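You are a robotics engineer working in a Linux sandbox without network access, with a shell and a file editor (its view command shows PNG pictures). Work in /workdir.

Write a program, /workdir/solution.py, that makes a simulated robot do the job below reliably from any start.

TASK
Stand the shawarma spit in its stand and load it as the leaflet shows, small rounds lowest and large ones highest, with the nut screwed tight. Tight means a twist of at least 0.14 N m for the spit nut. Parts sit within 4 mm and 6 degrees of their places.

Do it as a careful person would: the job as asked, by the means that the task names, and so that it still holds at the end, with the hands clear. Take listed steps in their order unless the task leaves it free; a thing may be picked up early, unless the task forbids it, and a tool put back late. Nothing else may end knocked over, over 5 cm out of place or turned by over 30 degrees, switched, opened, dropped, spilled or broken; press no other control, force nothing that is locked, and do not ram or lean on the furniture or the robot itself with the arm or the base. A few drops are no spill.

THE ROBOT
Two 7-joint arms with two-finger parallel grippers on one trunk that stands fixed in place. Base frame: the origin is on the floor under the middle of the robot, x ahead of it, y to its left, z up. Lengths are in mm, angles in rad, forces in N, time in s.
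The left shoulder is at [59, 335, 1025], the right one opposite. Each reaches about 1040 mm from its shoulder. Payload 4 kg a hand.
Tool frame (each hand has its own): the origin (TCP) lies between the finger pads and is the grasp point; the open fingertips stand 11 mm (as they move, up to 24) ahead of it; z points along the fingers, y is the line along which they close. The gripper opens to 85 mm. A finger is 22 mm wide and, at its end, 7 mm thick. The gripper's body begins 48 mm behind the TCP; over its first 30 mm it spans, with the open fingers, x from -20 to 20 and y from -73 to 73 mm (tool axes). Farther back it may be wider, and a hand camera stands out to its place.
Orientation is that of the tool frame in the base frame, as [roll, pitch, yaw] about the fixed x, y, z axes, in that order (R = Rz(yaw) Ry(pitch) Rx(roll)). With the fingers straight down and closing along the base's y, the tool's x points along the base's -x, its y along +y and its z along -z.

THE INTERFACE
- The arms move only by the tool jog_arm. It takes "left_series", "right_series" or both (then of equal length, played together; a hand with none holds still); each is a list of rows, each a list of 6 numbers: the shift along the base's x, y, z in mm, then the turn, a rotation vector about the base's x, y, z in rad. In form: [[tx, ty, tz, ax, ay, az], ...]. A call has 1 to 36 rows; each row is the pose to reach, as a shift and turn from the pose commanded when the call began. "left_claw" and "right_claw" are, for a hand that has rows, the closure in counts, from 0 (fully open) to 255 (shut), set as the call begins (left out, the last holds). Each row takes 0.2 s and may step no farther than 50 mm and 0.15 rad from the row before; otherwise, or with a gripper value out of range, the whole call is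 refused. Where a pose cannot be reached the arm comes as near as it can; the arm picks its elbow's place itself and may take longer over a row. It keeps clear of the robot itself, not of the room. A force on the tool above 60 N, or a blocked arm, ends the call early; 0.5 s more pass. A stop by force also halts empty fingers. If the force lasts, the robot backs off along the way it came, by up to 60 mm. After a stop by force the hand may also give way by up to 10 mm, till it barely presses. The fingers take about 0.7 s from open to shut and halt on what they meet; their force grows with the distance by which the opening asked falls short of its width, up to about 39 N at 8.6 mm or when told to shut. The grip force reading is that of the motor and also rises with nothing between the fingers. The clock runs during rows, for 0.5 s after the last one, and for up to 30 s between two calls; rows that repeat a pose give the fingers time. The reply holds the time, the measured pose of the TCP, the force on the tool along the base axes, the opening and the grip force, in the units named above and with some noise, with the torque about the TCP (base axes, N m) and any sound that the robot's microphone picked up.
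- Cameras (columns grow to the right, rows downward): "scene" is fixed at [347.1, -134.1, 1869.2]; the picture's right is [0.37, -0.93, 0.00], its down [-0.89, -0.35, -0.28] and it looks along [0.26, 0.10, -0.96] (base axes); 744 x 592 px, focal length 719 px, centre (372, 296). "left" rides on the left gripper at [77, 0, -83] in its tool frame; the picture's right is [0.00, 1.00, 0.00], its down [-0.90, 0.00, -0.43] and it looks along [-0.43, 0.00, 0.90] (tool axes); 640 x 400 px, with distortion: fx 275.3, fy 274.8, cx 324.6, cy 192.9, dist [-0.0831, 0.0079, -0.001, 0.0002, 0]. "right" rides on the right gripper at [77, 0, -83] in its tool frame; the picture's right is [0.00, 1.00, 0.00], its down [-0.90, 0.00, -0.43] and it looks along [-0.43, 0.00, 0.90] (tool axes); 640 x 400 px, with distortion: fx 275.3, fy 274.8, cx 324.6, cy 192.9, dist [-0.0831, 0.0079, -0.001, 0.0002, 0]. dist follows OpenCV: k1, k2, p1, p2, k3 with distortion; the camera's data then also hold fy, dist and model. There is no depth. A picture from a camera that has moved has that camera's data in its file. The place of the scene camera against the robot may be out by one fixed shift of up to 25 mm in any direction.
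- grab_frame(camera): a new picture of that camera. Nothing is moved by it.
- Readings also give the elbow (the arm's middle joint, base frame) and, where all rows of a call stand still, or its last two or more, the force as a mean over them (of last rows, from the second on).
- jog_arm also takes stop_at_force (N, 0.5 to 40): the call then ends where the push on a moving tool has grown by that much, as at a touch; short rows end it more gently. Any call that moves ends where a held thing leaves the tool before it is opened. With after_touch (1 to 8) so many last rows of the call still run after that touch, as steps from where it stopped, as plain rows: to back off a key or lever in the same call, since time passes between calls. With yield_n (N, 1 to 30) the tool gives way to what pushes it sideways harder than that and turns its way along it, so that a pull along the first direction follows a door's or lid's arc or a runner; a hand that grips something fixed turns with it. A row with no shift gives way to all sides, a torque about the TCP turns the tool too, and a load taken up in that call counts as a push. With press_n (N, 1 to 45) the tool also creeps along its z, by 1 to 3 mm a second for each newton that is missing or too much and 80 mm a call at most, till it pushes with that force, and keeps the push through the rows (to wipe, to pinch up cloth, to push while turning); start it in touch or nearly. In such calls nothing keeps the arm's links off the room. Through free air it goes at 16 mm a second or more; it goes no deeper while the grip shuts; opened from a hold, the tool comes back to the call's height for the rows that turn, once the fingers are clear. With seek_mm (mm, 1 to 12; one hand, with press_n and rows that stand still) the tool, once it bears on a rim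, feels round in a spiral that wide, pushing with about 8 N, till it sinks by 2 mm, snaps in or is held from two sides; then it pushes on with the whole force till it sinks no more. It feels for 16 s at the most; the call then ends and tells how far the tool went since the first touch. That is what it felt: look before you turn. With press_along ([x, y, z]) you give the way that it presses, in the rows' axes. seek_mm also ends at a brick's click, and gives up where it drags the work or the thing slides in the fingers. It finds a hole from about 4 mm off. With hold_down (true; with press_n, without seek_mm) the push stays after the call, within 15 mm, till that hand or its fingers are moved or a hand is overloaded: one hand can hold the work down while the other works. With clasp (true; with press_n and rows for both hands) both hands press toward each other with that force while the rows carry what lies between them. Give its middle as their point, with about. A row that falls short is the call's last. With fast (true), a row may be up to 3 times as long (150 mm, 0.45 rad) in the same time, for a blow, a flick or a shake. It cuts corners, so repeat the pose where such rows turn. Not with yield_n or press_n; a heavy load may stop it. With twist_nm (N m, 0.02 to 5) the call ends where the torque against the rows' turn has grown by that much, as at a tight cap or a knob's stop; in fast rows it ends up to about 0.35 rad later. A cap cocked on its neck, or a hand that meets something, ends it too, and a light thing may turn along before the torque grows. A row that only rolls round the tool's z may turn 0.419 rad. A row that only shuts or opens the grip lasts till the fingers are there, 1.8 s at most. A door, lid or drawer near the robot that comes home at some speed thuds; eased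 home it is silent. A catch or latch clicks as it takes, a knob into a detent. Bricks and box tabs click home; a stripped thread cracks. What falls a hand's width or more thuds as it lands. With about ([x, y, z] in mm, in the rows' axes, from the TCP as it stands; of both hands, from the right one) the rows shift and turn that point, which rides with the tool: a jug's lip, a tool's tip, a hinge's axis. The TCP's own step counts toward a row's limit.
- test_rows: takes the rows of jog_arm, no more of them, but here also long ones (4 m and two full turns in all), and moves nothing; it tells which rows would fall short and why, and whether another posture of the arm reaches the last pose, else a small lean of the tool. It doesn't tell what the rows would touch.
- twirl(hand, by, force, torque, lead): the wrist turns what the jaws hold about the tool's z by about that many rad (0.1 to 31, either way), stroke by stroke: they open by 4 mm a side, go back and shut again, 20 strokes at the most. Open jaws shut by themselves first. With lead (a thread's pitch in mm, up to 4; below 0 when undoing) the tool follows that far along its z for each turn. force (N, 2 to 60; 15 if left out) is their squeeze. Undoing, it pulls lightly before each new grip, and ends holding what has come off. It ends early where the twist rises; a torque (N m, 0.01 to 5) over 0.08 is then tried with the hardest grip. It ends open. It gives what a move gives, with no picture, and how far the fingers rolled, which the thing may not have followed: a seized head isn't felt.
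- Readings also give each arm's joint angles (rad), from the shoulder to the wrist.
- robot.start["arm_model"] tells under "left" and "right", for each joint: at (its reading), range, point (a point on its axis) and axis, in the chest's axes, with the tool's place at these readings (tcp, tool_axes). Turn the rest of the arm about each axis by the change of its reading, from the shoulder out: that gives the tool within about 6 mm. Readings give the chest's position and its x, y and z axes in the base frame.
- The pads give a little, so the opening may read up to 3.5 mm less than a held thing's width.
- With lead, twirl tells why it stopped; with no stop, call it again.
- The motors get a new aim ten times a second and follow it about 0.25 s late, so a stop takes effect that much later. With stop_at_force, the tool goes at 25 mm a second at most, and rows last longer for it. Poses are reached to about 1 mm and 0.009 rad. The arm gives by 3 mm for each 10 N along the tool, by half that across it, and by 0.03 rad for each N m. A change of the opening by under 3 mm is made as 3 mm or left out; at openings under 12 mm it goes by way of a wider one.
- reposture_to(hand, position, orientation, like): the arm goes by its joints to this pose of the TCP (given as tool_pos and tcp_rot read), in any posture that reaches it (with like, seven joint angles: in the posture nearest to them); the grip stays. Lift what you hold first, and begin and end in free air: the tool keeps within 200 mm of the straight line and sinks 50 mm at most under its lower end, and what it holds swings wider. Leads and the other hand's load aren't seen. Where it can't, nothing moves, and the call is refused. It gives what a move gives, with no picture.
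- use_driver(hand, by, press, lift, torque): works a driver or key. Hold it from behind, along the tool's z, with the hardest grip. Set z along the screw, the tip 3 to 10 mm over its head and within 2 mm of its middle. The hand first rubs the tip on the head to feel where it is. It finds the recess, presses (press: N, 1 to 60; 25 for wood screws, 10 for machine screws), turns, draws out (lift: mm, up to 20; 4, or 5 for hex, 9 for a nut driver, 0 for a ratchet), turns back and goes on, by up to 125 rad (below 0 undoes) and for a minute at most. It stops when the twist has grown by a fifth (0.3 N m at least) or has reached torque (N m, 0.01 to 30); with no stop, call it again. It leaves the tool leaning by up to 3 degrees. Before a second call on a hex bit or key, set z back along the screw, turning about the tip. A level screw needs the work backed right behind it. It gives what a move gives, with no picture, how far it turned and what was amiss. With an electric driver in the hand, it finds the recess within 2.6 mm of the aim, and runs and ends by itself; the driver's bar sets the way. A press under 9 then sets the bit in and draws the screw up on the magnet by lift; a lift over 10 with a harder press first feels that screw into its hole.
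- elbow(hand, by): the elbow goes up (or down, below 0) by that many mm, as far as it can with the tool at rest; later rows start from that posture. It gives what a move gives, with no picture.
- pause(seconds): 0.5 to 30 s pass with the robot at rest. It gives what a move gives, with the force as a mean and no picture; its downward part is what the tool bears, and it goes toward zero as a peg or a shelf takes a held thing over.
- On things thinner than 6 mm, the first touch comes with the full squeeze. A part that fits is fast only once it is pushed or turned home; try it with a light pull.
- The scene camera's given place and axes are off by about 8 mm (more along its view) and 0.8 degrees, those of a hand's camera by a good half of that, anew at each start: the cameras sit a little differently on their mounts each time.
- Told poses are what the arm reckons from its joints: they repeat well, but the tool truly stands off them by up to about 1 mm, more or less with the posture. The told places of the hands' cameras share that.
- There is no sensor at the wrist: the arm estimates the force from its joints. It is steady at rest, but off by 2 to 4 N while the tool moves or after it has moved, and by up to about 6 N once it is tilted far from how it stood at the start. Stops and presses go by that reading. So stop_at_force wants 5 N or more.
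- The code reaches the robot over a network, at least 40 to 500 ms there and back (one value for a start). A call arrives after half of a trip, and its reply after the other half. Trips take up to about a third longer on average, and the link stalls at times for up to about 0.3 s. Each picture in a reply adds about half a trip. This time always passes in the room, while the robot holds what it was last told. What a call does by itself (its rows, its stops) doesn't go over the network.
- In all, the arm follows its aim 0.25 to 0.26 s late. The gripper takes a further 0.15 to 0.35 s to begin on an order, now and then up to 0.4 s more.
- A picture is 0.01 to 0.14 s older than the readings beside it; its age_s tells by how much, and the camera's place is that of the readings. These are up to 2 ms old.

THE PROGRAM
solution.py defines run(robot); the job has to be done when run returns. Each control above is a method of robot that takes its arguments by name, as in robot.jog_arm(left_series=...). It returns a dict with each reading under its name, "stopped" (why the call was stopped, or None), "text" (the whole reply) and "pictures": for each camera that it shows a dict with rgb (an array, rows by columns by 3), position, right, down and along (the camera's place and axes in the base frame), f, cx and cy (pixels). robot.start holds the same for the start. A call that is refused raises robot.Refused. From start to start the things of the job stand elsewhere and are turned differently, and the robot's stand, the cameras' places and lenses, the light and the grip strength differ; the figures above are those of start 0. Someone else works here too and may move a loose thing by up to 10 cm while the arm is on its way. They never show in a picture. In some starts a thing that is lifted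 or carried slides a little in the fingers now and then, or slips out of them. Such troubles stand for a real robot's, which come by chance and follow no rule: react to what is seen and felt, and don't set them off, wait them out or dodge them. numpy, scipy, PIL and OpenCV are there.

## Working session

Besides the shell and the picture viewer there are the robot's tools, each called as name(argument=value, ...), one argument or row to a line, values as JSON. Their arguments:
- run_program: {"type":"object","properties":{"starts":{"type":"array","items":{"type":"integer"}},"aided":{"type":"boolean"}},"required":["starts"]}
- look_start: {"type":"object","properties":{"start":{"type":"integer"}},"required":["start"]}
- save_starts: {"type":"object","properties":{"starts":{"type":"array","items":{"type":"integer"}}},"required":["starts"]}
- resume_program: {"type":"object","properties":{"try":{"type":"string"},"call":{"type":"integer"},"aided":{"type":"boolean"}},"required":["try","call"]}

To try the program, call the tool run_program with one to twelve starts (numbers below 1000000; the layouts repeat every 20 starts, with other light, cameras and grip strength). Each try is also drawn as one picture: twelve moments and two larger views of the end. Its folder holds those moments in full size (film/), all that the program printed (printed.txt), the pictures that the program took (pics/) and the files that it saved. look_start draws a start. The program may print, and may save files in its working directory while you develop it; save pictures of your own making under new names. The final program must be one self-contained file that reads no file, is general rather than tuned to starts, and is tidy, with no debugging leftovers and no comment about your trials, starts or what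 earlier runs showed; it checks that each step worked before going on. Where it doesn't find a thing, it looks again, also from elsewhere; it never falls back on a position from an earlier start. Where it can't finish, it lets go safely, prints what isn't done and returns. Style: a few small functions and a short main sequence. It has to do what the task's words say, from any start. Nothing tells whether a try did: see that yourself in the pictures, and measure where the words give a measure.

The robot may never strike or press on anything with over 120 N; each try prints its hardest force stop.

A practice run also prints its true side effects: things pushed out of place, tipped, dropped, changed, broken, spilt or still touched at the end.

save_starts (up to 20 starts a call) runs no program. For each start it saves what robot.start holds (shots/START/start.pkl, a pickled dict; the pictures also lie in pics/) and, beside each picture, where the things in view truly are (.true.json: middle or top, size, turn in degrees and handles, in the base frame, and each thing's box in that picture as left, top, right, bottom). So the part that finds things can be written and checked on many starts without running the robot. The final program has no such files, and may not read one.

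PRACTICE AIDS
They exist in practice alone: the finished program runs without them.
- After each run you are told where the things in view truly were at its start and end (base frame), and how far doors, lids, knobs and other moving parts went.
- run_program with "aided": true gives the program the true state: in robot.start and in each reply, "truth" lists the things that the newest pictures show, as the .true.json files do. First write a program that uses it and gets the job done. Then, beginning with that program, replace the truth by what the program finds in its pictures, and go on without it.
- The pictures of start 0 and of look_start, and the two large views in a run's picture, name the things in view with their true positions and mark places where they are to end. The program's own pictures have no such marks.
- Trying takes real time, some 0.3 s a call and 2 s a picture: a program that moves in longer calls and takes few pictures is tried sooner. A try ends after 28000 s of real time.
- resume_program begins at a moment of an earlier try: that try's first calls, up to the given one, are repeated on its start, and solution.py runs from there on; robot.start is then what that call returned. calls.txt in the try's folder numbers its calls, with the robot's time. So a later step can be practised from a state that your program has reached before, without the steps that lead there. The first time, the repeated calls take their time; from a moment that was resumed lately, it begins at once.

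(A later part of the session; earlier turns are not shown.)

```bash
cd /workdir && cat src/p2.py src/p3.py
```

```text
# ---------------------------------------------------------------- finding the things

WORKTOP = np.array([[352.0, -540.0], [860.0, 540.0]])  # the corners of what the hands look over


def worktop(height, step):
    return grid((*WORKTOP[0], height), (*WORKTOP[1], height), step)


def around(pose, reach, step, axes=AXES):
    """Poses like this one within a box; reach is counted along the rows of axes."""
    return posed(pose[0] + grid(-np.array(reach), reach, step) @ axes, pose[1])


def clear_of(poses, other, distance):
    return poses[np.linalg.norm(poses[:, 0, :2] - other[0, :2], axis=1) > distance]


def find(name, shape, guesses, views, spread, least=0.3):
    pose, score = search(shape, guesses, views, spread)
    require(score > least, f'the {name} is not to be seen')
    return pose


def find_square(name, shape, middle, views):
    guesses = np.concatenate([around(posed(middle, heading(yaw)), (4, 4, 2), 2) for yaw in range(-45, 45, 4)])
    return find(name, shape, guesses, views, leeway(AXES, 0.02 * FLAT))


def find_stand(views, marks):
    """The pose of the top of the stand's socket."""
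    low = np.percentile(marks[((marks[:, :2] > WORKTOP[0]) & (marks[:, :2] < WORKTOP[1])).all(1), 2], 8)
    rim = find('tray', RIM, posed(worktop(low + 20, 6)), views, leeway(np.diag([3, 3, 5])))
    return find_square('stand', SOCKET, rim[0] + 15 * UP, views)


def find_spit(bench, places):
    return find('spit', SHAFT, posed(places), bench.views, leeway(2 * FLAT, 0.01 * FLAT))


def rack_places(bench):
    """Poses on the floors of the racks, with their axes along the racks."""
    floor = worktop(bench.table + 6, 4)
    rows = floor.reshape(-1, len(np.unique(floor[:, 1])), 3)
    teal = np.mean([view.likeness(TEAL, rows) * view.holds(view.project(rows)) for view in bench.views], 0) > 0.1
    count, labels = cv2.connectedComponents(cv2.dilate(teal.astype(np.uint8), np.ones((7, 7))))
    for spots in (rows[teal & (labels == label)] for label in range(1, count)):
        if len(spots) > 200:
            a, b, c, _ = np.c_[cv2.boxPoints(cv2.minAreaRect(spots[:, :2].astype(np.float32))), np.full(4, bench.table + 6)]
            short, long = sorted((a - b, c - b), key=np.linalg.norm)
            along, across = np.meshgrid(np.linspace(0, 1, 130), np.linspace(0.25, 0.75, 11))
            yield posed(b + along.reshape(-1, 1) * long + across.reshape(-1, 1) * short, unit(long))


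def find_racked(bench, parts):
    """Those of the parts that stand in the racks, as (part, pose). The best match claims its slot first."""
    matches, found = [], []
    for part in dict.fromkeys(parts):
        poses, scores = ranked(part, bench.racks + [part.radius * UP, 0 * UP], bench.views, 300)
        matches += [(part is PLATE, -score, part, pose) for pose, score in zip(poses, scores) if score > 0.15]
    wanted = list(parts)
    for _, _, part, pose in sorted(matches, key=lambda match: match[:2]):
        if part in wanted and all(abs((pose[0] - other[0]) @ other[1]) > 25 for _, other in found):
            wanted.remove(part)
            found.append((part, fit(part, pose, bench.views, leeway(2 * FLAT))))
    return found


def in_rack(bench, pose):
    """Whether a round stands upright and square in a rack."""
    nearest = bench.racks[np.linalg.norm(bench.racks[:, 0] - pose[0], axis=1).argmin()]
    return abs(pose[1] @ nearest[1]) > 0.999 and np.linalg.norm((pose - nearest)[0, :2]) < 15


def find_parts(bench, parts):
    """Where the parts are, as (part, pose); those that do not show are left out."""
    rounds = collections.Counter(part for part in parts if part in ROUNDS) - collections.Counter(part for part, _ in bench.aside)
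    found = bench.aside + find_racked(bench, list(rounds.elements()))
    for part in (part for part in parts if part in TOPS):
        guesses = clear_of(posed(worktop(bench.table + part.height / 2, 4)), bench.holder, 35)
        pose, score = search(part, guesses, bench.views, leeway(2 * FLAT))
        if score > 0.3:
            found.append((part, pose))
    return found


def cylinders(found):
    return [(part.radius, part.height, pose) for part, pose in found]


def obstacles(bench, found):
    """Cylinders around the table, the fittings, the stack and the parts that are found."""
    posts = [(2000, 0, bench.spit), (86, 20, bench.spit), (40, 65 + TIP, bench.spit), (23, 34, bench.holder),
             (LARGE.radius, bench.top - bench.table, bench.spit)] + [(8, 31, pose) for pose in bench.racks[::23]]
    return [(radius, 2 * height, posed(np.r_[pose[0, :2], bench.table])) for radius, height, pose in posts] + cylinders(found)


def new_spots(bench, part, others):
    """The places where the table has most taken on the colour of a round since the first survey."""
    spots = grid((*WORKTOP[0] - [0, 80], bench.table + part.height / 2), (*WORKTOP[1] + [100, 80], bench.table + part.radius + 30), 5)
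    rows, votes, counts = spots.reshape(len(np.unique(spots[:, 0])), -1, 3), 0, 1
    for view, first in zip(bench.views, bench.first_views):
        inside = view.holds(view.project(rows))
        votes, counts = votes + inside * view.change(first, rows) * view.likeness(part.tint, rows), counts + inside
    spots = clear_of(posed(spots[np.argsort(-(votes / counts).ravel())[:60000]]), bench.spit, 45)[:, 0]
    return spots[clearance(spots, obstacles(bench, others)) > 2][:12000]


def possible(bench, part, poses, others):
    """Those poses in which a round rests on the table or on a fitting, and clear of the other parts."""
    poses = clear_of(poses, bench.spit, 45)
    out = part.radius * spokes(poses[:, 1:], 10)
    resting = abs((poses[:, :1] + out)[..., 2].min(1) - bench.table - 21) < 23
    return poses[resting][clearance((poses[:, :1] + 0.85 * out)[resting], cylinders(others)).min(1) > -2]


def find_fallen(bench, part, others):
    """The best match for a round that has come to rest anywhere among the other things, as (score, pose)."""
    shape, random = ASKEW.get(part, part), np.random.default_rng(0)
    spots, spread, matches = new_spots(bench, shape, others), leeway(3 * AXES, 0.07 * AXES), [(0, None)]
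    draws = (posed(spots + random.uniform(-2.5, 2.5, spots.shape), unit(random.normal(0, [1, 1, 1.5], spots.shape))) for _ in range(80))
    guesses = np.concatenate([possible(bench, part, poses, others) for poses in draws])
    for index, arm in enumerate(bench.arms):
        views, near = bench.views[index::2], guesses[arm.sign * guesses[:, 0, 1] > 0]
        if len(near):
            pose, novelty = search(shape, near, [view.since(first) for view, first in zip(views, bench.first_views[index::2])], spread)
            pose, score = search(shape, pose[None], views, spread / 2)
            matches += [(min(novelty, score), pose) for pose in possible(bench, part, pose[None], others)]
    return max(matches, key=lambda match: match[0])


def with_fallen(bench, parts, found):
    """What is found, headed by the next round wherever it has fallen; the poorest match of its kind is in doubt."""
    doubtful = [pose for part, pose in found if part is parts[0]][parts.count(parts[0]) - 1:]
    others = [(part, pose) for part, pose in found if not any(pose is each for each in doubtful)]
    score, pose = find_fallen(bench, parts[0], others)
    return [(parts[0], pose)] + others if score > 0.27 else found


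def find_again(bench, arm, part, pose):
    """The pose of a part from close by; it may have been moved on the table, or stand askew."""
    shape = part if in_rack(bench, pose) else ASKEW.get(part, part)
    if abs(pose[1] @ arm.axes[:, 1]) < 0.5:  # the camera looks at its face
        return find(part.name, shape, clear_of(around(pose, (110, 110, 0), 2.5), bench.holder, 35), [arm.look()], leeway(1.5 * FLAT))
    across = unit(np.cross(arm.axes[:, 2] * [1, 1, 0], pose[1]))
    along = np.cross(pose[1], across)
    spread = leeway([2 * along, 1.5 * pose[1]], [0.04 * across, 0.06 * along])
    guesses = strayed(pose, np.array(list(itertools.product(range(-10, 11), range(-5, 6), range(-3, 4), range(-4, 5)))), spread)
    return find(part.name, shape, guesses, bench.look(), spread, 0.2)


def find_held(bench, arm, part, held):
    """The pose of a part in the tool frame; it may have slid or pivoted between the pads."""
    require(arm.holding, f'the {part.name} slipped out of the fingers')
    frame, pose = arm.axes.T, arm.absolute(held)
    if part in ROUNDS:
        guesses, views, spread = around(pose, (42, 0, 30), 1.5, frame), bench.look(), leeway(frame[::2])
    elif part is NUT:  # the fingers hide it from the other hand
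        guesses, views, spread = around(pose, (8, 8, 0), 1), [arm.look()], leeway(FLAT)
    else:
        guesses, views, spread = around(pose, (15, 0, 15), 1, frame), bench.look(), leeway(frame * [[1], [0.3], [1]], 0.02 * frame[::2])
    return arm.relative(find(part.name, part, guesses, views, spread, 0.2))


def find_held_spit(bench, arm, watcher, held):
    """The pose of the spit in the tool frame; it may have slid down between the pads."""
    pose, frame = arm.absolute(held), np.array([np.cross(UP, arm.axes[:, 1]), arm.axes[:, 1], UP])
    guesses = around(posed(pose[0] - 20 * UP, pose[1]), (4, 0, 26), 1, frame)
    guesses = guesses[guesses[:, 0, 2] > bench.spit[0, 2] + 22]  # lower down, the socket looks much like the flange
    return arm.relative(find('flange', FLANGE, guesses, [watcher.look()], leeway(frame[::2]), 0.15))


def on_stack(bench, part, views):
    """Whether the part shows on top of the stack; the nut stays above it till it is screwed down."""
    seat = posed(np.r_[bench.spit[0, :2], bench.top + part.height / 2])
    pose, score = search(part, around(seat, (3, 3, 18), 1.5), views, leeway(AXES))
    return score > 0.2 and (part is NUT or abs(pose[0, 2] - seat[0, 2]) < 7)


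# ---------------------------------------------------------------- the arms

# Places of the hand as (x, y outward, z), with its heading inward, its tilt from straight down and its roll.
HOME = (580, 270, 1080), 15, 65
SURVEY = [((560, 270, 1110), 10, 30), ((500, 220, 1110), 20, 40, 55), ((500, 340, 1110), 0, 40, -55),
          ((660, 360, 1090), 10, 20, -55), ((680, 210, 1090), 20, 25, 55), ((640, 420, 1090), 55, 40),
          ((560, 180, 1110), -25, 35)]
WRIST_DOWN, WRIST_UP = (0.1, 0.1, 0.1, 1.7, -0.1, 0.8, 0.1), (0.1, 0.1, 0.1, 2.3, 0.6, -0.45, -0.4)  # joint angles
SHOULDER_JOINT, OPEN = (59, 335, 1025), 85


class Arm:
    """One arm with its gripper and its camera. A stance is a place of the tool with the tool's axes."""

    def __init__(self, robot, side):
        self.robot, self.side, self.sign = robot, side, 1 if side == 'left' else -1
        self.reply, self.mount, self.grey = robot.start, MOUNT, np.zeros(2)
        self.opening, self.way_back = OPEN, []

    def read(self, name):
        return np.array(self.reply[f'{self.side}_{name}'])

    @property
    def place(self):
        return self.read('tool_pos')

    @property
    def axes(self):
        return Rotation.from_euler('xyz', self.read('tcp_rot')).as_matrix()

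    @property
    def holding(self):
        return self.read('gripper_width') > self.opening + 1.3

    def own(self, x, y, z):
        return np.array([x, self.sign * y, z], float)

    def inward(self, angle):
        return heading(-self.sign * angle)

    def leaning(self, inward, tilt, roll=0):
        ahead, sine, cosine = self.inward(inward), np.sin(np.radians(tilt)), np.cos(np.radians(tilt))
        x, z = cosine * ahead + sine * UP, sine * ahead - cosine * UP
        return np.column_stack([x, np.cross(z, x), z]) @ turn(-self.sign * np.radians(roll) * UP)

    def stance(self, place, *angles):
        return self.own(*place), self.leaning(*angles)

    def move(self, *way, step=40, **options):
        """Go through the stances; tells whether the tool came to the last one unhindered."""
        path = [(self.place, self.axes)]
        for place, axes in way:
            start, start_axes = path[-1]
            swing = Rotation.from_matrix(axes @ start_axes.T).as_rotvec()
            count = int(max(np.linalg.norm(place - start) / step, np.linalg.norm(swing) / 0.12)) + 1
            path += [(start + k / count * (place - start), turn(k / count * swing) @ start_axes) for k in range(1, count + 1)]
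        for first in range(1, len(path), 36):
            part = path[first:first + 36]
            rows = [np.r_[place - self.place, Rotation.from_matrix(axes @ self.axes.T).as_rotvec()].tolist() for place, axes in part]
            self.reply = self.robot.jog_arm(**{f'{self.side}_series': rows, f'{self.side}_claw': round(255 - 3 * self.opening)}, **options)
            if self.reply['stopped'] or np.linalg.norm(self.place - part[-1][0]) > 9:
                return False
        return True

    def go(self, *way, **options):
        require(self.move(*way, **options), f'the {self.side} hand did not get where it was to go')

    def shift(self, vector, **options):
        return self.move((self.place + vector, self.axes), **options)

    def settle(self, place, axes, **options):
        """Go to a stance as exactly as the arm can."""
        for _ in range(3):
            self.go((place, axes), step=20, **options)
            if np.linalg.norm((self.place - place)[:2]) < 0.7:
                return

    def grip(self, opening):
        self.opening = float(opening)
        self.shift(0 * UP)

    def carry(self, name, *way, **options):
        """Go on with a thing in the hand, and keep the way back."""
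        for stance in way:
            self.way_back.insert(0, (self.place, self.axes))
            arrived = self.move(stance, **options)
            require(self.holding, f'the {name} slipped out of the fingers')
            require(arrived, f'the way of the {name} is blocked')

    def release(self, opening, back):
        self.way_back = []
        self.grip(min(opening, OPEN))
        self.go((self.place + back, self.axes), step=15)

    def put_back(self):
        """Take what the hand still holds back to where it came from, and let go."""
        if self.holding and self.way_back:
            self.move(*self.way_back[:-1], step=20)
            self.move(self.way_back[-1], step=4, stop_at_force=10)
        if self.holding or self.way_back:
            self.release(self.read('gripper_width') + 12, -45 * self.axes[:, 2])

    def reposture(self, stance, joints):
        """Unwind the arm on its way to a stance; where it finds no way, it tries a little higher."""
        for lift in (0, 15, 30, 45):
            if self.place[2] > 1000 and np.abs(self.read('joint angles') - joints).max() > 0.7:
                with contextlib.suppress(self.robot.Refused):
                    self.reply = self.robot.reposture_to(hand=self.side, position=(stance[0] + lift * UP).tolist(), like=list(joints),
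                                                         orientation=Rotation.from_matrix(stance[1]).as_euler('xyz').tolist())

    def home(self):
        """Rise and go home with the empty hand."""
        home = self.stance(*HOME)
        if np.linalg.norm(self.place - home[0]) > 10:
            self.move((np.r_[self.place[:2], max(self.place[2], 1060)], self.axes), home)
        self.reposture(home, WRIST_UP)

    def look(self):
        return View(self.robot.grab_frame(camera=self.side)['pictures'][self.side], self.place, self.mount, self.grey)

    def survey(self):
        """Pictures of this side of the table from many directions."""
        self.opening = OPEN
        self.reposture(self.stance(*SURVEY[0]), WRIST_DOWN)
        views = []
        for stance in SURVEY:
            self.go(self.stance(*stance))
            views.append(self.look())
        self.go(self.stance(*SURVEY[0]))
        self.reposture(self.stance(*HOME), WRIST_UP)
        return views

    def relative(self, pose):
        """A pose in the tool frame."""
        return posed(pose[0] - self.place, pose[1]) @ self.axes

    def absolute(self, held):
        return held @ self.axes.T + [self.place, 0 * UP]


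class Bench:
    """The two arms and what they know of the table."""

    def __init__(self, robot):
        self.left, self.right = self.arms = Arm(robot, 'left'), Arm(robot, 'right')
        self.first_views, self.views, self.found, self.aside, self.loaded, self.tried = [], [], [], [], [], []
        self.table = self.socket = self.holder = self.racks = None

    @property
    def spit(self):
        """The pose of the spit when it stands in the stand."""
        return posed(self.socket[0] + 3 * UP)

    @property
    def top(self):
        return self.socket[0, 2] + 6 + sum(part.height for part in self.loaded)

    def claim(self, pose):
        """Strike a part that is about to be taken off the lists of what lies about."""
        self.found, self.aside = ([entry for entry in each if entry[1] is not pose] for each in (self.found, self.aside))

    def hands_for(self, place):
        """The arm that works on this side, and the one that watches."""
        return self.arms if place[1] > 0 else self.arms[::-1]

    def look(self):
        return [arm.look() for arm in self.arms]

    def survey(self):
        left, right = (arm.survey() for arm in self.arms)
        self.views = [view for pair in zip(left, right) for view in pair]
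        return left, right

    def get_bearings(self):
        """Calibrate both cameras on what they see, and find the stand, the spit's holder and the racks."""
        for arm in self.arms:
            arm.go((arm.own(420, 330, 1150), arm.axes))
        sets = self.survey()
        mounts, marks = calibrate(*sets)
        for arm, views, mount in zip(self.arms, sets, mounts):
            spots = worktop(np.median(marks[:, 2]), 20)[:, None]
            arm.mount = mount
            arm.grey = arm.grey + np.median(np.concatenate([view.tints(spots)[0][view.holds(view.project(spots))] for view in views]), 0)
            for view in views:
                view.grey = arm.grey
        self.first_views, self.socket = self.views, find_stand(self.views, marks)
        self.table = self.socket[0, 2] - 34
        self.holder = find_square('holder', HOLDER, find_spit(self, worktop(self.table + 37, 4))[0] - 33 * UP, self.views)
        self.racks = np.concatenate(list(rack_places(self)))

    def clear_hands(self):
        for arm in self.arms:
            with contextlib.suppress(Mishap):
                arm.put_back()
        for arm in self.arms:
            arm.home()

    def watch(self, arm):
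        """Let an arm look down on the spit."""
        axes = arm.leaning(45, 70)
        place = self.spit[0] + (TIP + 227) * UP - 160 * arm.inward(45) - axes @ CAMERA
        if np.linalg.norm(arm.place - place) > 10:
            arm.opening = OPEN
            arm.home()
            arm.go((place, axes))
```

```bash
cd /workdir && cat src/p1.py
```

```text
"""Stand the shawarma spit in its stand and load it as the leaflet shows.

Lengths are in mm and directions in degrees. The pose of a thing is two rows: its middle and its axis.
Things are found by matching their outlines to the pictures of the two hand cameras.
"""
import collections
import contextlib
import copy
import itertools

import cv2
import numpy as np
from scipy.optimize import least_squares
from scipy.spatial.transform import Rotation

AXES = np.eye(3)
FLAT, UP = AXES[:2], AXES[2]


class Mishap(Exception):
    """Something did not go as it should."""


def require(condition, complaint):
    if not condition:
        raise Mishap(complaint)


# ---------------------------------------------------------------- geometry

def dot(a, b):
    return np.einsum('...i,...i', a, b)


def unit(v):
    return v / (np.sqrt(dot(v, v))[..., None] + 1e-12)


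def heading(azimuth):
    a = np.radians(azimuth)
    return np.stack([np.cos(a), np.sin(a), 0 * a], -1)


def turn(vector):
    return Rotation.from_rotvec(vector).as_matrix()


def aligning(a, b):
    """The shortest turn that takes the direction a to b."""
    return turn(unit(np.cross(a, b)) * np.arccos(np.clip(a @ b, -1, 1)))


def posed(middle, axis=UP):
    return np.stack(np.broadcast_arrays(middle, axis), -2).astype(float)


def leeway(shifts, tilts=()):
    """The ways in which a pose may stray, from vectors for its middle and vectors for its axis."""
    return np.array([[shift, 0 * UP] for shift in shifts] + [[0 * UP, tilt] for tilt in tilts], float)


def strayed(poses, amounts, spread):
    poses = poses + np.tensordot(amounts, spread, 1)
    return posed(poses[..., 0, :], unit(poses[..., 1, :]))


def spokes(axis, count):
    """Unit vectors all round an axis."""
    first = unit(np.cross(axis, [0.8, 0.1, 0.6]))
    angle = np.linspace(0, 2 * np.pi, count, endpoint=False)[:, None]
    return np.cos(angle) * first + np.sin(angle) * np.cross(axis, first)


def grid(low, high, step):
    lines = [np.arange(a, b + step / 2, step) for a, b in zip(low, high)]
    return np.stack(np.meshgrid(*lines, indexing='ij'), -1).reshape(-1, 3)


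def clearance(points, bodies):
    """How far points lie outside the nearest of some cylinders, each given as (radius, height, pose)."""
    least = np.full(points.shape[:-1], np.inf)
    for radius, height, (middle, axis) in bodies:
        along = (points - middle) @ axis
        across = np.sqrt(abs(dot(points - middle, points - middle) - along ** 2))
        least = np.minimum(least, np.maximum(abs(along) - height / 2, across - radius))
    return least


# ---------------------------------------------------------------- shapes
# edges(poses, eye) gives points on the edges that show from the eye, and the edges' directions there.

class Part:
    """A turned body with a hole along its axis; the profile lists (radius, height) of its rings."""

    def __init__(self, name, profile, hole, tint, squeeze=0):
        self.name, self.profile, self.hole, self.tint, self.squeeze = name, np.array(profile, float), hole, tint, squeeze
        self.radius, self.height = self.profile[:, 0].max(), np.ptp(self.profile[:, 1])

    def edges(self, poses, eye, count=24):
        middle, axis = poses[..., :1, :], poses[..., 1:, :]
        out = spokes(axis, count)
        sight = unit(eye - middle - self.radius * out)
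        face, flank = dot(axis, sight), dot(out, sight)
        normal = np.stack([abs(face), -np.sign(face) * flank], -1)
        ring = self.profile[(normal @ self.profile.T).argmax(-1)]
        return (middle + ring[..., :1] * out + ring[..., 1:] * axis,
                np.cross(normal[..., :1] * out + normal[..., 1:] * axis, sight))

    def details(self, poses, eye, count=48):
        """The outline and the mouth of the hole."""
        middle, axis = poses[..., :1, :], poses[..., 1:, :]
        points, along = self.edges(poses, eye, count)
        out = spokes(axis, count // 2)
        mouth = middle + np.sign(dot(eye - middle, axis))[..., None] * axis * self.height / 2 + self.hole * out
        return np.concatenate([points, mouth], -2), np.concatenate([along, np.cross(axis, out)], -2)


class Rod:
    """The sides of a stepped rod; each stretch is (radius, from, to) along its axis."""
    tint = None

    def __init__(self, *stretches):
        self.rings = np.array([(side * radius, height) for radius, low, high in stretches
                               for height in np.linspace(low, high, 8) for side in (-1, 1)])

    def edges(self, poses, eye):
        middle, axis = poses[..., :1, :], poses[..., 1:, :]
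        points = middle + self.rings[:, :1] * unit(np.cross(axis, eye - middle)) + self.rings[:, 1:] * axis
        return points, np.broadcast_to(axis, points.shape)

    details = edges


class Square:
    """A level square; its axis runs along a side."""
    tint = None

    def __init__(self, side):
        self.side = side

    def edges(self, poses, eye):
        middle, axis = poses[..., :1, :], poses[..., 1:, :]
        along = np.concatenate([axis, np.cross(UP, axis), -axis, np.cross(axis, UP)], -2).repeat(8, -2)
        offset = np.tile(np.linspace(-0.38, 0.38, 8), 4)[:, None]
        return middle + self.side * (np.cross(along, UP) / 2 + offset * along), along

    details = edges


class Pads:
    """The edges of the open fingers' pads, in the tool frame."""
    tint = None
    lines = np.array([[(11, 44, -24), (11, 44, 4)], [(11, 49, -24), (11, 49, 4)], [(-11, 42.6, -24), (-11, 42.6, 2)],
                      [(-5, 42.6, 10.5), (5, 42.6, 10.5)], [(11, 44.6, -27), (11, 48, -27)], [(11, 43, 7), (11, 48, 7)]])

    def edges(self, poses, eye):
        start, end = np.r_[self.lines, self.lines * [1, -1, 1]].swapaxes(0, 1)
        points = poses[..., :1, :] + np.linspace(start, end, 5).reshape(-1, 3)
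        return points, np.broadcast_to(np.tile(unit(end - start), (5, 1)), points.shape)

    details = edges


def slab(radius, height, bevel):
    return [(radius - bevel * k, side * (height / 2 - bevel * (1 - k))) for side in (-1, 1) for k in (0, 1)]


CHICKEN, CREAM, STEEL, TEAL = (0.48, -0.46), (0.13, -0.14), (0.04, -0.05), (-0.32, 0.14)  # log red and blue over green
PLATE = Part('foot plate', slab(41, 6, 0.5), 6.5, STEEL)
SMALL = Part('small round', slab(42.5, 14, 2.5), 6.5, CHICKEN, 10)
FAT = Part('fat round', slab(47.5, 14, 2.5), 6.5, CREAM, 10.5)
MEDIUM = Part('medium round', slab(52.5, 14, 2.5), 6.5, CHICKEN, 10)
LARGE = Part('large round', slab(62.5, 14, 2.5), 6.5, CHICKEN, 9)
ONION = Part('onion half', [(26.5, -10), (27, -3), (25.5, 1), (22, 5), (17, 8), (10, 10)], 7, (0.55, 0.08), 49)
TOMATO = Part('tomato', [(12, -17), (19, -13.5), (24, -8), (26.5, -2.5), (26.5, 2.5), (24, 8), (19, 13.5), (12, 17)],
              7, (0.92, -0.33), 48.5)
COLLAR = Part('top collar', slab(17.5, 12, 0.5), 6.7, STEEL)
NUT = Part('spit nut', slab(13.3, 15, 1), 4.2, (0.22, -0.85))
ROUNDS = [PLATE, SMALL, SMALL, FAT, MEDIUM, MEDIUM, MEDIUM, FAT, LARGE, LARGE, LARGE]  # in the leaflet's order
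TOPS = [ONION, TOMATO, COLLAR, NUT]

ASKEW = {PLATE: Part(PLATE.name, PLATE.profile, PLATE.hole, None)}  # steel that lies askew mirrors its neighbours' colour
RIM, SOCKET, HOLDER = Part('rim of the tray', [(85.5, 0)], 84, STEEL), Square(32), Square(54)
FLANGE = Part('flange of the spit', slab(13, 6, 0.5), 5, None)  # the pose of the spit is that of its flange
SHOULDER, TIP = 217, 231  # heights on the spit
SHAFT = Rod((5, 20, 110), (5, 120, 210))


# ---------------------------------------------------------------- pictures

CAMERA = np.array([77.0, 0.0, -83.0])  # the hand camera in the tool frame
CAMERA_AXES = np.array([[0, 1, 0], [-0.903, 0, -0.43], [-0.43, 0, 0.903]])
MOUNT = np.outer([1, 0, 0], -CAMERA_AXES @ CAMERA)


class View:
    """A picture with the place and the lens of its camera."""

    def __init__(self, picture, tool, mount, grey):
        u, _, vt = np.linalg.svd(np.array([picture['right'], picture['down'], picture['along']], float))
        self.picture, self.tool, self.told_axes = picture, tool, u @ vt
        self.lens = np.array([[picture['f'], 0, picture['cx']], [0, picture['fy'], picture['cy']], [0, 0, 1]], float)
        self.dist = np.array(picture['dist'], float)
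        self.remount(mount)
        self.rgb, self.grey = picture['rgb'], grey
        self.smooth = cv2.GaussianBlur(self.rgb.astype(np.float32), (0, 0), 0.7)
        self.dark = 0.45 * np.median(self.smooth.max(-1))
        dy, dx = np.gradient(self.smooth, axis=(0, 1))
        flow = cv2.GaussianBlur(np.dstack([dot(dx, dx) - dot(dy, dy), 2 * dot(dx, dy), dot(dx, dx) + dot(dy, dy)]), (0, 0), 1.2)
        self.contours = flow[..., :2] / (flow[..., 2:] + 60)  # cosine and sine of twice the gradient's angle

    def remount(self, mount):
        """Place the camera; mount holds the TCP in its frame, the error of its axes and the error of its arm."""
        self.axes = turn(mount[1]).T @ self.told_axes
        self.eye = self.tool - mount[0] @ self.axes + mount[2]

    def project(self, points):
        local = (points - self.eye) @ self.axes.T
        x, y = (np.clip(local[..., k] / np.maximum(local[..., 2], 1), -2, 2) for k in (0, 1))
        k1, k2, p1, p2, k3 = self.dist
        r = x * x + y * y
        gain = 1 + r * (k1 + r * (k2 + r * k3)) + 2 * (p1 * y + p2 * x)
        return np.stack([x * gain + p2 * r, y * gain + p1 * r], -1) * self.lens.diagonal()[:2] + self.lens[:2, 2]

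    def trace(self, points, along):
        """Where edges lie in the picture, and the way across them."""
        pixels = self.project(points)
        return pixels, unit(self.project(points + 0.5 * along) - pixels)[..., ::-1] * [1, -1]

    def holds(self, pixels):
        return ((pixels > 2) & (pixels < np.array(self.rgb.shape[1::-1]) - 3)).all(-1)

    def tints(self, points):
        """The tint at points, regardless of brightness, and their colour."""
        colour = sample(self.smooth, self.project(points))
        return np.log((colour[..., ::2] + 8) / (colour[..., 1:2] + 8)) - self.grey, colour

    def likeness(self, tint, points):
        """How well points match a tint; glare may be anything, and what is dark is the gripper."""
        if tint is None:
            return 1
        seen, colour = self.tints(points)
        miss = seen - np.clip(seen @ tint / np.dot(tint, tint), 0.7, 1.4)[..., None] * np.array(tint)
        match = np.exp(-dot(miss, miss) / (0.1 + 0.12 * np.hypot(*tint)) ** 2)
        return np.maximum(match * (colour[..., 0] + colour[..., 2] > 2 * self.dark), 0.8 * (colour[..., 1] > 240))

    def change(self, earlier, points):
        """How much the colour at points has changed since an earlier view, from 0 to 1."""
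        ratio = (self.tints(points)[1] + 20) / (earlier.tints(points)[1] + 20)
        return np.minimum(abs(np.log(ratio)).max(-1) / 0.15, 1)

    def since(self, earlier):
        """This view with those contours faded that an earlier one from the same place had too."""
        view = copy.copy(self)
        view.contours = self.contours - 0.85 * earlier.contours
        return view


def sample(image, pixels):
    return cv2.remap(image, pixels.astype(np.float32), None, cv2.INTER_LINEAR, borderMode=cv2.BORDER_REPLICATE)


def evidence(shape, poses, view):
    """Per pose, how much of the shape's outline shows in the shape's colour, and how much lies in the picture."""
    points, along = shape.edges(poses, view.eye)
    pixels, across = view.trace(points, along)
    x, y = across[..., 0], across[..., 1]
    match = dot(sample(view.contours, pixels), np.stack([x * x - y * y, 2 * x * y], -1))
    match *= view.likeness(shape.tint, 0.75 * points + 0.25 * poses[:, :1])
    inside = view.holds(pixels)
    return np.stack([(match * inside).mean(-1), inside.mean(-1)], -1)


def ranked(shape, poses, views, keep):
    """The poses that match best, with their scores; poor ones are dropped picture by picture."""
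    sums = np.zeros((len(poses), 2))
    for count, view in enumerate(views, 1):
        sums += np.concatenate([evidence(shape, some, view) for some in np.array_split(poses, len(poses) // 2000 + 1)])
        best = np.argsort(-(sums[:, 0] + 0.3) / (sums[:, 1] + 1))[:max(3000, len(poses) // (2 if count > 1 else 1))]
        poses, sums = poses[best], sums[best]
    scores = sums[:, 0] / np.maximum(sums[:, 1], 0.4 * len(views))
    best = np.argsort(-scores)[:keep]
    return poses[best], scores[best]


def search(shape, guesses, views, spread):
    """The best pose near any of the guesses, and its score; the rows of spread are the ways in which it may stray."""
    random = np.random.default_rng(0)
    poses, scores = ranked(shape, guesses, views, 40)
    for scale in (1, 0.6, 0.3):
        strays = strayed(poses, scale * random.normal(size=(15, len(poses), len(spread))), spread)
        poses, scores = ranked(shape, np.concatenate([poses, *strays]), views, 40)
    return fit(shape, poses[0], views, spread), scores[0]


def nearest_edges(view, pixels, across, reach):
    """The colour steps next to the given pixels, and how much each is to be trusted."""
    steps = np.arange(-reach - 1, reach + 1.01, 0.25)
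    line = sample(view.smooth, pixels[:, None] + steps[:, None] * across[:, None])
    slope, steps = np.linalg.norm(line[:, 4:] - line[:, :-4], axis=-1), steps[2:-2]
    peak = np.pad((slope[:, 1:-1] >= slope[:, 2:]) & (slope[:, 1:-1] >= slope[:, :-2]), ((0, 0), (1, 1)))
    best = (peak * np.sqrt(slope) * np.exp(-(steps / reach) ** 2)).argmax(1)
    trust = (peak * slope ** 2 / (slope ** 2 + 64))[np.arange(len(best)), best] * view.holds(pixels)
    return pixels + steps[best, None] * across, trust


def fit(shape, guess, views, spread):
    """Settle a pose on the edges that lie next to its own."""
    def misses(change, found):
        gaps = [trust * dot(view.project(shape.details(strayed(guess, change, spread), view.eye)[0]) - pixels, across)
                for view, across, pixels, trust in found]
        return np.concatenate(gaps + [0.3 * change])

    change = np.zeros(len(spread))
    for reach in (4, 3, 2):
        traces = [(view, *view.trace(*shape.details(strayed(guess, change, spread), view.eye))) for view in views]
        found = [(view, across, *nearest_edges(view, pixels, across, reach)) for view, pixels, across in traces]
        change = least_squares(misses, change, loss='cauchy', f_scale=reach / 4, max_nfev=10, args=(found,)).x
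    return strayed(guess, change, spread)


def ray_gaps(a, b, rays_a, rays_b):
    """For pairs of rays from two views: by how many pixels they miss each other, and where they meet."""
    rays_a, rays_b, base = rays_a @ a.axes, rays_b @ b.axes, b.eye - a.eye
    normal = np.cross(rays_a, rays_b)
    far_a, far_b = (dot(np.cross(base, rays), normal) / (dot(normal, normal) + 1e-12) for rays in (rays_b, rays_a))
    return a.lens[0, 0] * (unit(normal) @ base) / np.hypot(far_a, far_b), a.eye + far_a[:, None] * rays_a, np.minimum(far_a, far_b)


def shared_marks(views):
    """For each two views, the rays to the marks that both show."""
    sift, marks = cv2.SIFT_create(1500, contrastThreshold=0.015, enable_precise_upscale=True), []
    for view in views:
        spots, looks = sift.detectAndCompute(cv2.cvtColor(view.rgb, cv2.COLOR_RGB2GRAY), None)
        flat = cv2.undistortPointsIter(np.array([[spot.pt] for spot in spots]), view.lens, view.dist, None, None, (3, 30, 1e-9))
        marks.append((view, unit(np.c_[flat[:, 0], np.ones(len(flat))]), looks))
    for (a, rays_a, looks_a), (b, rays_b, looks_b) in itertools.combinations(marks, 2):
        pairs = [(p.queryIdx, p.trainIdx) for p, q in cv2.BFMatcher().knnMatch(looks_a, looks_b, 2) if p.distance < 0.7 * q.distance]
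        i, j = np.array(pairs, int).reshape(-1, 2).T
        gap, _, far = ray_gaps(a, b, rays_a[i], rays_b[j])
        good = (abs(gap) < 12) & (far > 140) & (far < 900)
        yield a, b, rays_a[i[good]], rays_b[j[good]]


def seen_tcp(views):
    """Where the TCP lies in the frame of a camera, told from the fingers that show in all of its views."""
    picture = dict(views[0].picture, rgb=np.median([view.rgb for view in views], 0), **dict(zip(('right', 'down', 'along'), CAMERA_AXES)))
    guesses = around(posed(0 * UP), (16, 16, 26), 1.6, CAMERA_AXES)
    return CAMERA_AXES @ (find('gripper', Pads(), guesses, [View(picture, 0 * UP, MOUNT, 0)], leeway(AXES))[0] - CAMERA)


def calibrate(left, right):
    """Find how the two cameras sit on their mounts; also gives the places of the marks that they saw."""
    shared, tcps = list(shared_marks(left + right)), [seen_tcp(left), seen_tcp(right)]

    def mounts(errors):
        return np.stack([tcps, 0.008 * errors[:6].reshape(2, 3), np.outer([0.6, -0.6], errors[6:])], 1)

    def gaps(errors):
        for views, mount in zip((left, right), mounts(errors)):
            for view in views:
                view.remount(mount)
        return np.concatenate([ray_gaps(*pair)[0] for pair in shared])

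    errors = np.zeros(9)
    for scale in (2, 0.3):
        errors = least_squares(lambda e: np.r_[gaps(e), np.tile(0.1 * e, 16)], errors, loss='cauchy', f_scale=scale).x
    agree = abs(gaps(errors)) < 0.5
    return mounts(errors), np.concatenate([ray_gaps(*pair)[1] for pair in shared])[agree]
```

```bash
cd /workdir && cat dev/n12.py; echo ------; cat src/dbg.py; echo -----; cat dev/g2.py; cp dev/final_036.py solution.py; ls runs | tail -30
```

```text
_bring0, _retrieve0, _free0, _with0, _load0 = bring, retrieve, free_grips, with_fallen, load
_D = dict(rng=None, done=set())
def _tr(part, near):
    T = sorted([t for t in _S['truth'] if part.name.split()[0] in t['name']], key=lambda t: np.linalg.norm(np.array(t['centre']) - near))
    return (T[0]['centre'], T[0]['tilt']) if T else None
def bring(bench, arm, part, held):
    rng, k = _D['rng'], len(bench.loaded)
    if k in _D['done'] or rng.uniform() > (0.6 if k else 0.2):
        _D['done'].add(k); return _bring0(bench, arm, part, held)
    _D['done'].add(k)
    h = rng.uniform(60, 190)
    arm.carry(part.name, (arm.place + 50 * UP, arm.axes), step=12)
    arm.carry(part.name, (arm.place + (h - 50) * UP, arm.axes), step=35)
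    off = np.array([rng.uniform(-25, 15), rng.uniform(-22, 22), 0]) * (h > 110) + [0, rng.uniform(-6, 6), 0]
    arm.carry(part.name, (arm.place + off, turn(np.radians([rng.uniform(-14, 14), 0, rng.uniform(-10, 10)])) @ arm.axes), step=35)
    arm.way_back = []
    arm.grip(part.height + 8); arm.shift(0 * UP); arm.shift(30 * UP)
    raise Mishap(f'DROP {k} {part.name} {h:.0f}')
def with_fallen(bench, parts, found):
    r = _with0(bench, parts, found)
    log('FALLEN', r[0][0].name, r[0][1][0].round(1), r[0][1][1], 'true', _tr(r[0][0], r[0][1][0]), 'rack' if in_rack(bench, r[0][1]) else '')
    return r
def free_grips(bench, arm, part, pose):
    G = _free0(bench, arm, part, pose)
    for g in G[:1]:
        room = room_for(g, pose, obstacles(bench, bench.found))
        log('GRIP', 'face' if g.held[1, 1] == 1 else 'pinch', g.axes[:, 2], g.axes[:, 0], f'room {room:.0f} of {len(G)}')
    return G
def load(bench, part):
    _load0(bench, part); log('LOADED', len(bench.loaded), part.name)
def _run0(robot):
    bench, parts = Bench(robot), ROUNDS + TOPS
    _D['rng'] = np.random.default_rng(int(robot.start['pictures']['left']['rgb'].sum()))
    try:
        bench.get_bearings()
        bench.found = find_parts(bench, parts)
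        persist(bench, parts, stand_spit)
        while parts[0] in ROUNDS:
            persist(bench, parts, load, parts[0], done=lambda: on_stack(bench, parts[0], bench.views))
            bench.loaded.append(parts.pop(0))
    except (Mishap, robot.Refused) as mishap:
        print(mishap, '- not done:', len(parts))
    bench.clear_hands()
------


# ---- development logging
import pickle, time, traceback, inspect
np.set_printoptions(precision=2, suppress=True, linewidth=220)
_S = dict(f=None, n=0, views=[], truth={}, clock=0, bench=None)
def log(*a):
    if _S['f'] is None: _S['f'] = open('log.txt', 'w')
    __builtins__['print'](*a, file=_S['f'], flush=True) if isinstance(__builtins__, dict) else __builtins__.print(*a, file=_S['f'], flush=True)
_print = print
def print(*a):
    _print(*a); log('PRINT', *a)
def _where(skip=('go', 'move', 'shift', 'settle', 'grip', 'find', 'search', '_search', '_fit', 'call', '_look', 'look', 'carry', 'release', '<listcomp>', '<genexpr>')):
    f = inspect.currentframe().f_back.f_back
    while f and f.f_code.co_name in skip: f = f.f_back
    return f'{f.f_code.co_name}:{f.f_lineno}'
class _Spy:
    def __init__(s, r): s.r = r; s.start = r.start; s.Refused = r.Refused
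    def __getattr__(s, name):
        def call(**k):
            _S['n'] += 1
            try: r = getattr(s.r, name)(**k)
            except s.Refused as e: log('REFUSED', name, e); raise
            _S['clock'] = r.get('clock', _S['clock'])
            if r.get('truth'): _S['truth'] = r['truth']
            if name != 'grab_frame':
                sd = k.get('hand') or ('left' if 'left_series' in k else 'right')
                ex = [l[:110] for l in r['text'].split('\n') if 'heard' in l or 'out of reach' in l]
                log(f"{_S['n']:4d} {r['clock']:6.1f} {name[:3]} {_where():22s} {sd[0]}", np.array(r[sd + '_tool_pos']), 'F', np.array(r[sd + '_wrist_force']).round(0), 'w', r[sd + '_gripper_width'], r[sd + '_grasp_force'],
                    'q', np.array(r[sd + '_joint angles']).round(1), ('STOP ' + r['stopped'][:100]) if r['stopped'] else '', *ex)
            return r
        return call
_look0, _search0, _run0 = Arm.look, search, run
def _look(self):
    v = _look0(self); v.n = _S['n']
    _S['views'].append(dict(n=_S['n'], side=self.side, tool=self.place, axes=self.axes, opening=self.opening, where=_where(), truth=_S['truth']))
    pickle.dump(dict(views=_S['views'], cal={a.side: (a.mount, a.grey) for a in _S['bench'].arms}), open('views.pkl', 'wb'))
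    return v
Arm.look = _look
def _search(shape, guesses, views, spread, *a, **k):
    t = time.time(); pose, score = _search0(shape, guesses, views, spread, *a, **k)
    name = getattr(shape, 'name', type(shape).__name__); note = ''
    key = 'shawarma' if name in ('Spike', 'Rod') or 'flange' in name else name.split()[-1] if name.split()[0] in ('top', 'spit') else name.split()[0]
    T = sorted([x for x in _S['truth'] if key in x['name']], key=lambda x: np.linalg.norm(np.array(x['centre']) - pose[0]))
    if T: note = f"true {T[0]['centre']} tilt {T[0]['tilt']} err {(pose[0] - T[0]['centre'] + (100 * pose[1] if key == 'shawarma' else 0)).round(1)}"
    if name == 'Spike': note += f' tip {pose[0] + TIP * pose[1]}'
    log(f'     see {_where():18s} {name}', pose[0].round(1), pose[1], f'score {score:.2f}', [getattr(v, 'n', 0) for v in views[:2]], f'{time.time() - t:.1f}s', note)
    return pose, score
search = _search
_init0 = Bench.__init__
def _init(self, robot): _init0(self, robot); _S['bench'] = self
Bench.__init__ = _init
_parts0 = find_parts
def find_parts(*a, **k):
    found = _parts0(*a, **k)
    for e in found: log('     found', e[0].name, e[1][0].round(1), e[1][1])
    return found
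_stroke0, _knurls0 = stroke, knurls
def _T(key):
    t = [x for x in _S['truth'] if key in x['name']]
    return (t[0]['centre'], t[0]['yaw'], t[0].get('foot_top_z')) if t else None
def stroke(*a):
    t = _stroke0(*a); log('     twist', round(t, 2), _T('nut'), _T('shaw')); return t
def knurls(*a):
    r = _knurls0(*a); log('     phase', round(np.degrees(r[1]))); return r
def run(robot):
    try: _run0(_Spy(robot))
    except BaseException: log(traceback.format_exc()); raise
-----
# wider grip families on the cramped cases
exec(open('dev/g1.py').read().split('for d in sorted')[0])
from scipy.spatial.transform import Rotation
def cases(pat):
  for d in sorted(glob.glob('runs/'+pat)):
    F=[];n=0;last=None;seen=[];L=open(d+'/log.txt').read().split('\n')
    for i,l in enumerate(L):
        m=re.match(r'\s+found (.*?) \[(.*?)\] \[(.*?)\]',l)
        if m:
            if last!=i-1: F=[]
            F.append((P[m[1]],S.posed(vec(m[2]),vec(m[3])))); last=i
        if l.startswith('LOADED'): n=int(l.split()[1])+1
        m=re.match(r'FALLEN (.*?) \[(.*?)\] \[(.*?)\] true',l) or re.match(r'\s+see find_fallen:497\s+(foot plate) \[( 837.8 -195.5  756.4)\] \[(.*?)\]',l)
        if m and not l.rstrip().endswith('rack'):
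            part,pose=P[m[1]],S.posed(vec(m[2]),S.unit(vec(m[3])))
            if np.linalg.norm(pose[0,:2]-[690,0])<45 or any(np.linalg.norm(pose[0]-s)<9 for s in seen): continue
            seen.append(pose[0])
            b=S.Bench(Rob()); b.table=740; b.socket=S.posed([690,0,774]); b.holder=S.posed([625,170,744]); b.racks=racks; b.loaded=S.ROUNDS[:n]
            b.found=[f for f in F if np.linalg.norm(f[1][0]-pose[0])>32]
            yield d,b,part,pose
def pinch(arm,part,normal,inward,tilt,side):
    dip=S.turn(-side*arm.sign*np.radians(part.height/2-3)*arm.inward(inward))
    axes,opening=S.aligning(S.UP,normal)@dip@arm.leaning(inward,tilt),part.radius+6
    middle=[-11,side*arm.sign*(opening/2+3.5),S.fingertip(opening)]+(min(8,part.height)-part.height/2)*normal@axes
    return S.Grip(axes,S.posed(middle,normal@axes),35*normal,opening,part.radius-11.5)
if __name__=='__main__':
  for d,b,part,pose in cases('03[1-5]_*'):
    arm=b.hands_for(pose[0])[0]; G=S.free_grips(b,arm,part,pose); bodies=S.obstacles(b,b.found)
    best=max([S.room_for(g,pose,bodies) for g in G]+[-9])
    if best>4 or pose[0,0]>950: continue
    normal=pose[1]*np.sign(pose[1,2]); print(d[5:],part.name,pose[0],normal*10,'best now',round(best))
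    for side in (1,-1):
      for tilt in (20,31,45,55):
        row=[]
        for inward in range(-90,131,10):
            g=pinch(arm,part,normal,inward,tilt,side); w=np.linalg.norm(pose[0]-g.axes@(g.held[0]+310*S.AXES[2])-arm.own(*S.SHOULDER_JOINT))
            row.append('  .' if w>705 else f'{max(-9,min(9,S.room_for(g,pose,bodies))):3.0f}')
        print('   ',f'{side:2d}',tilt,''.join(row))
033_start11
033_start12
033_start13
033_start4
033_start7
033_start9
034_start113
034_start114
034_start115
034_start116
034_start117
034_start118
034_start119
034_start12
035_start20
035_start21
035_start22
035_start24
035_start25
035_start26
036_start200
036_start201
036_start202
036_start203
036_start204
036_start205
036_start206
036_start207
037_start4
038_start4
```

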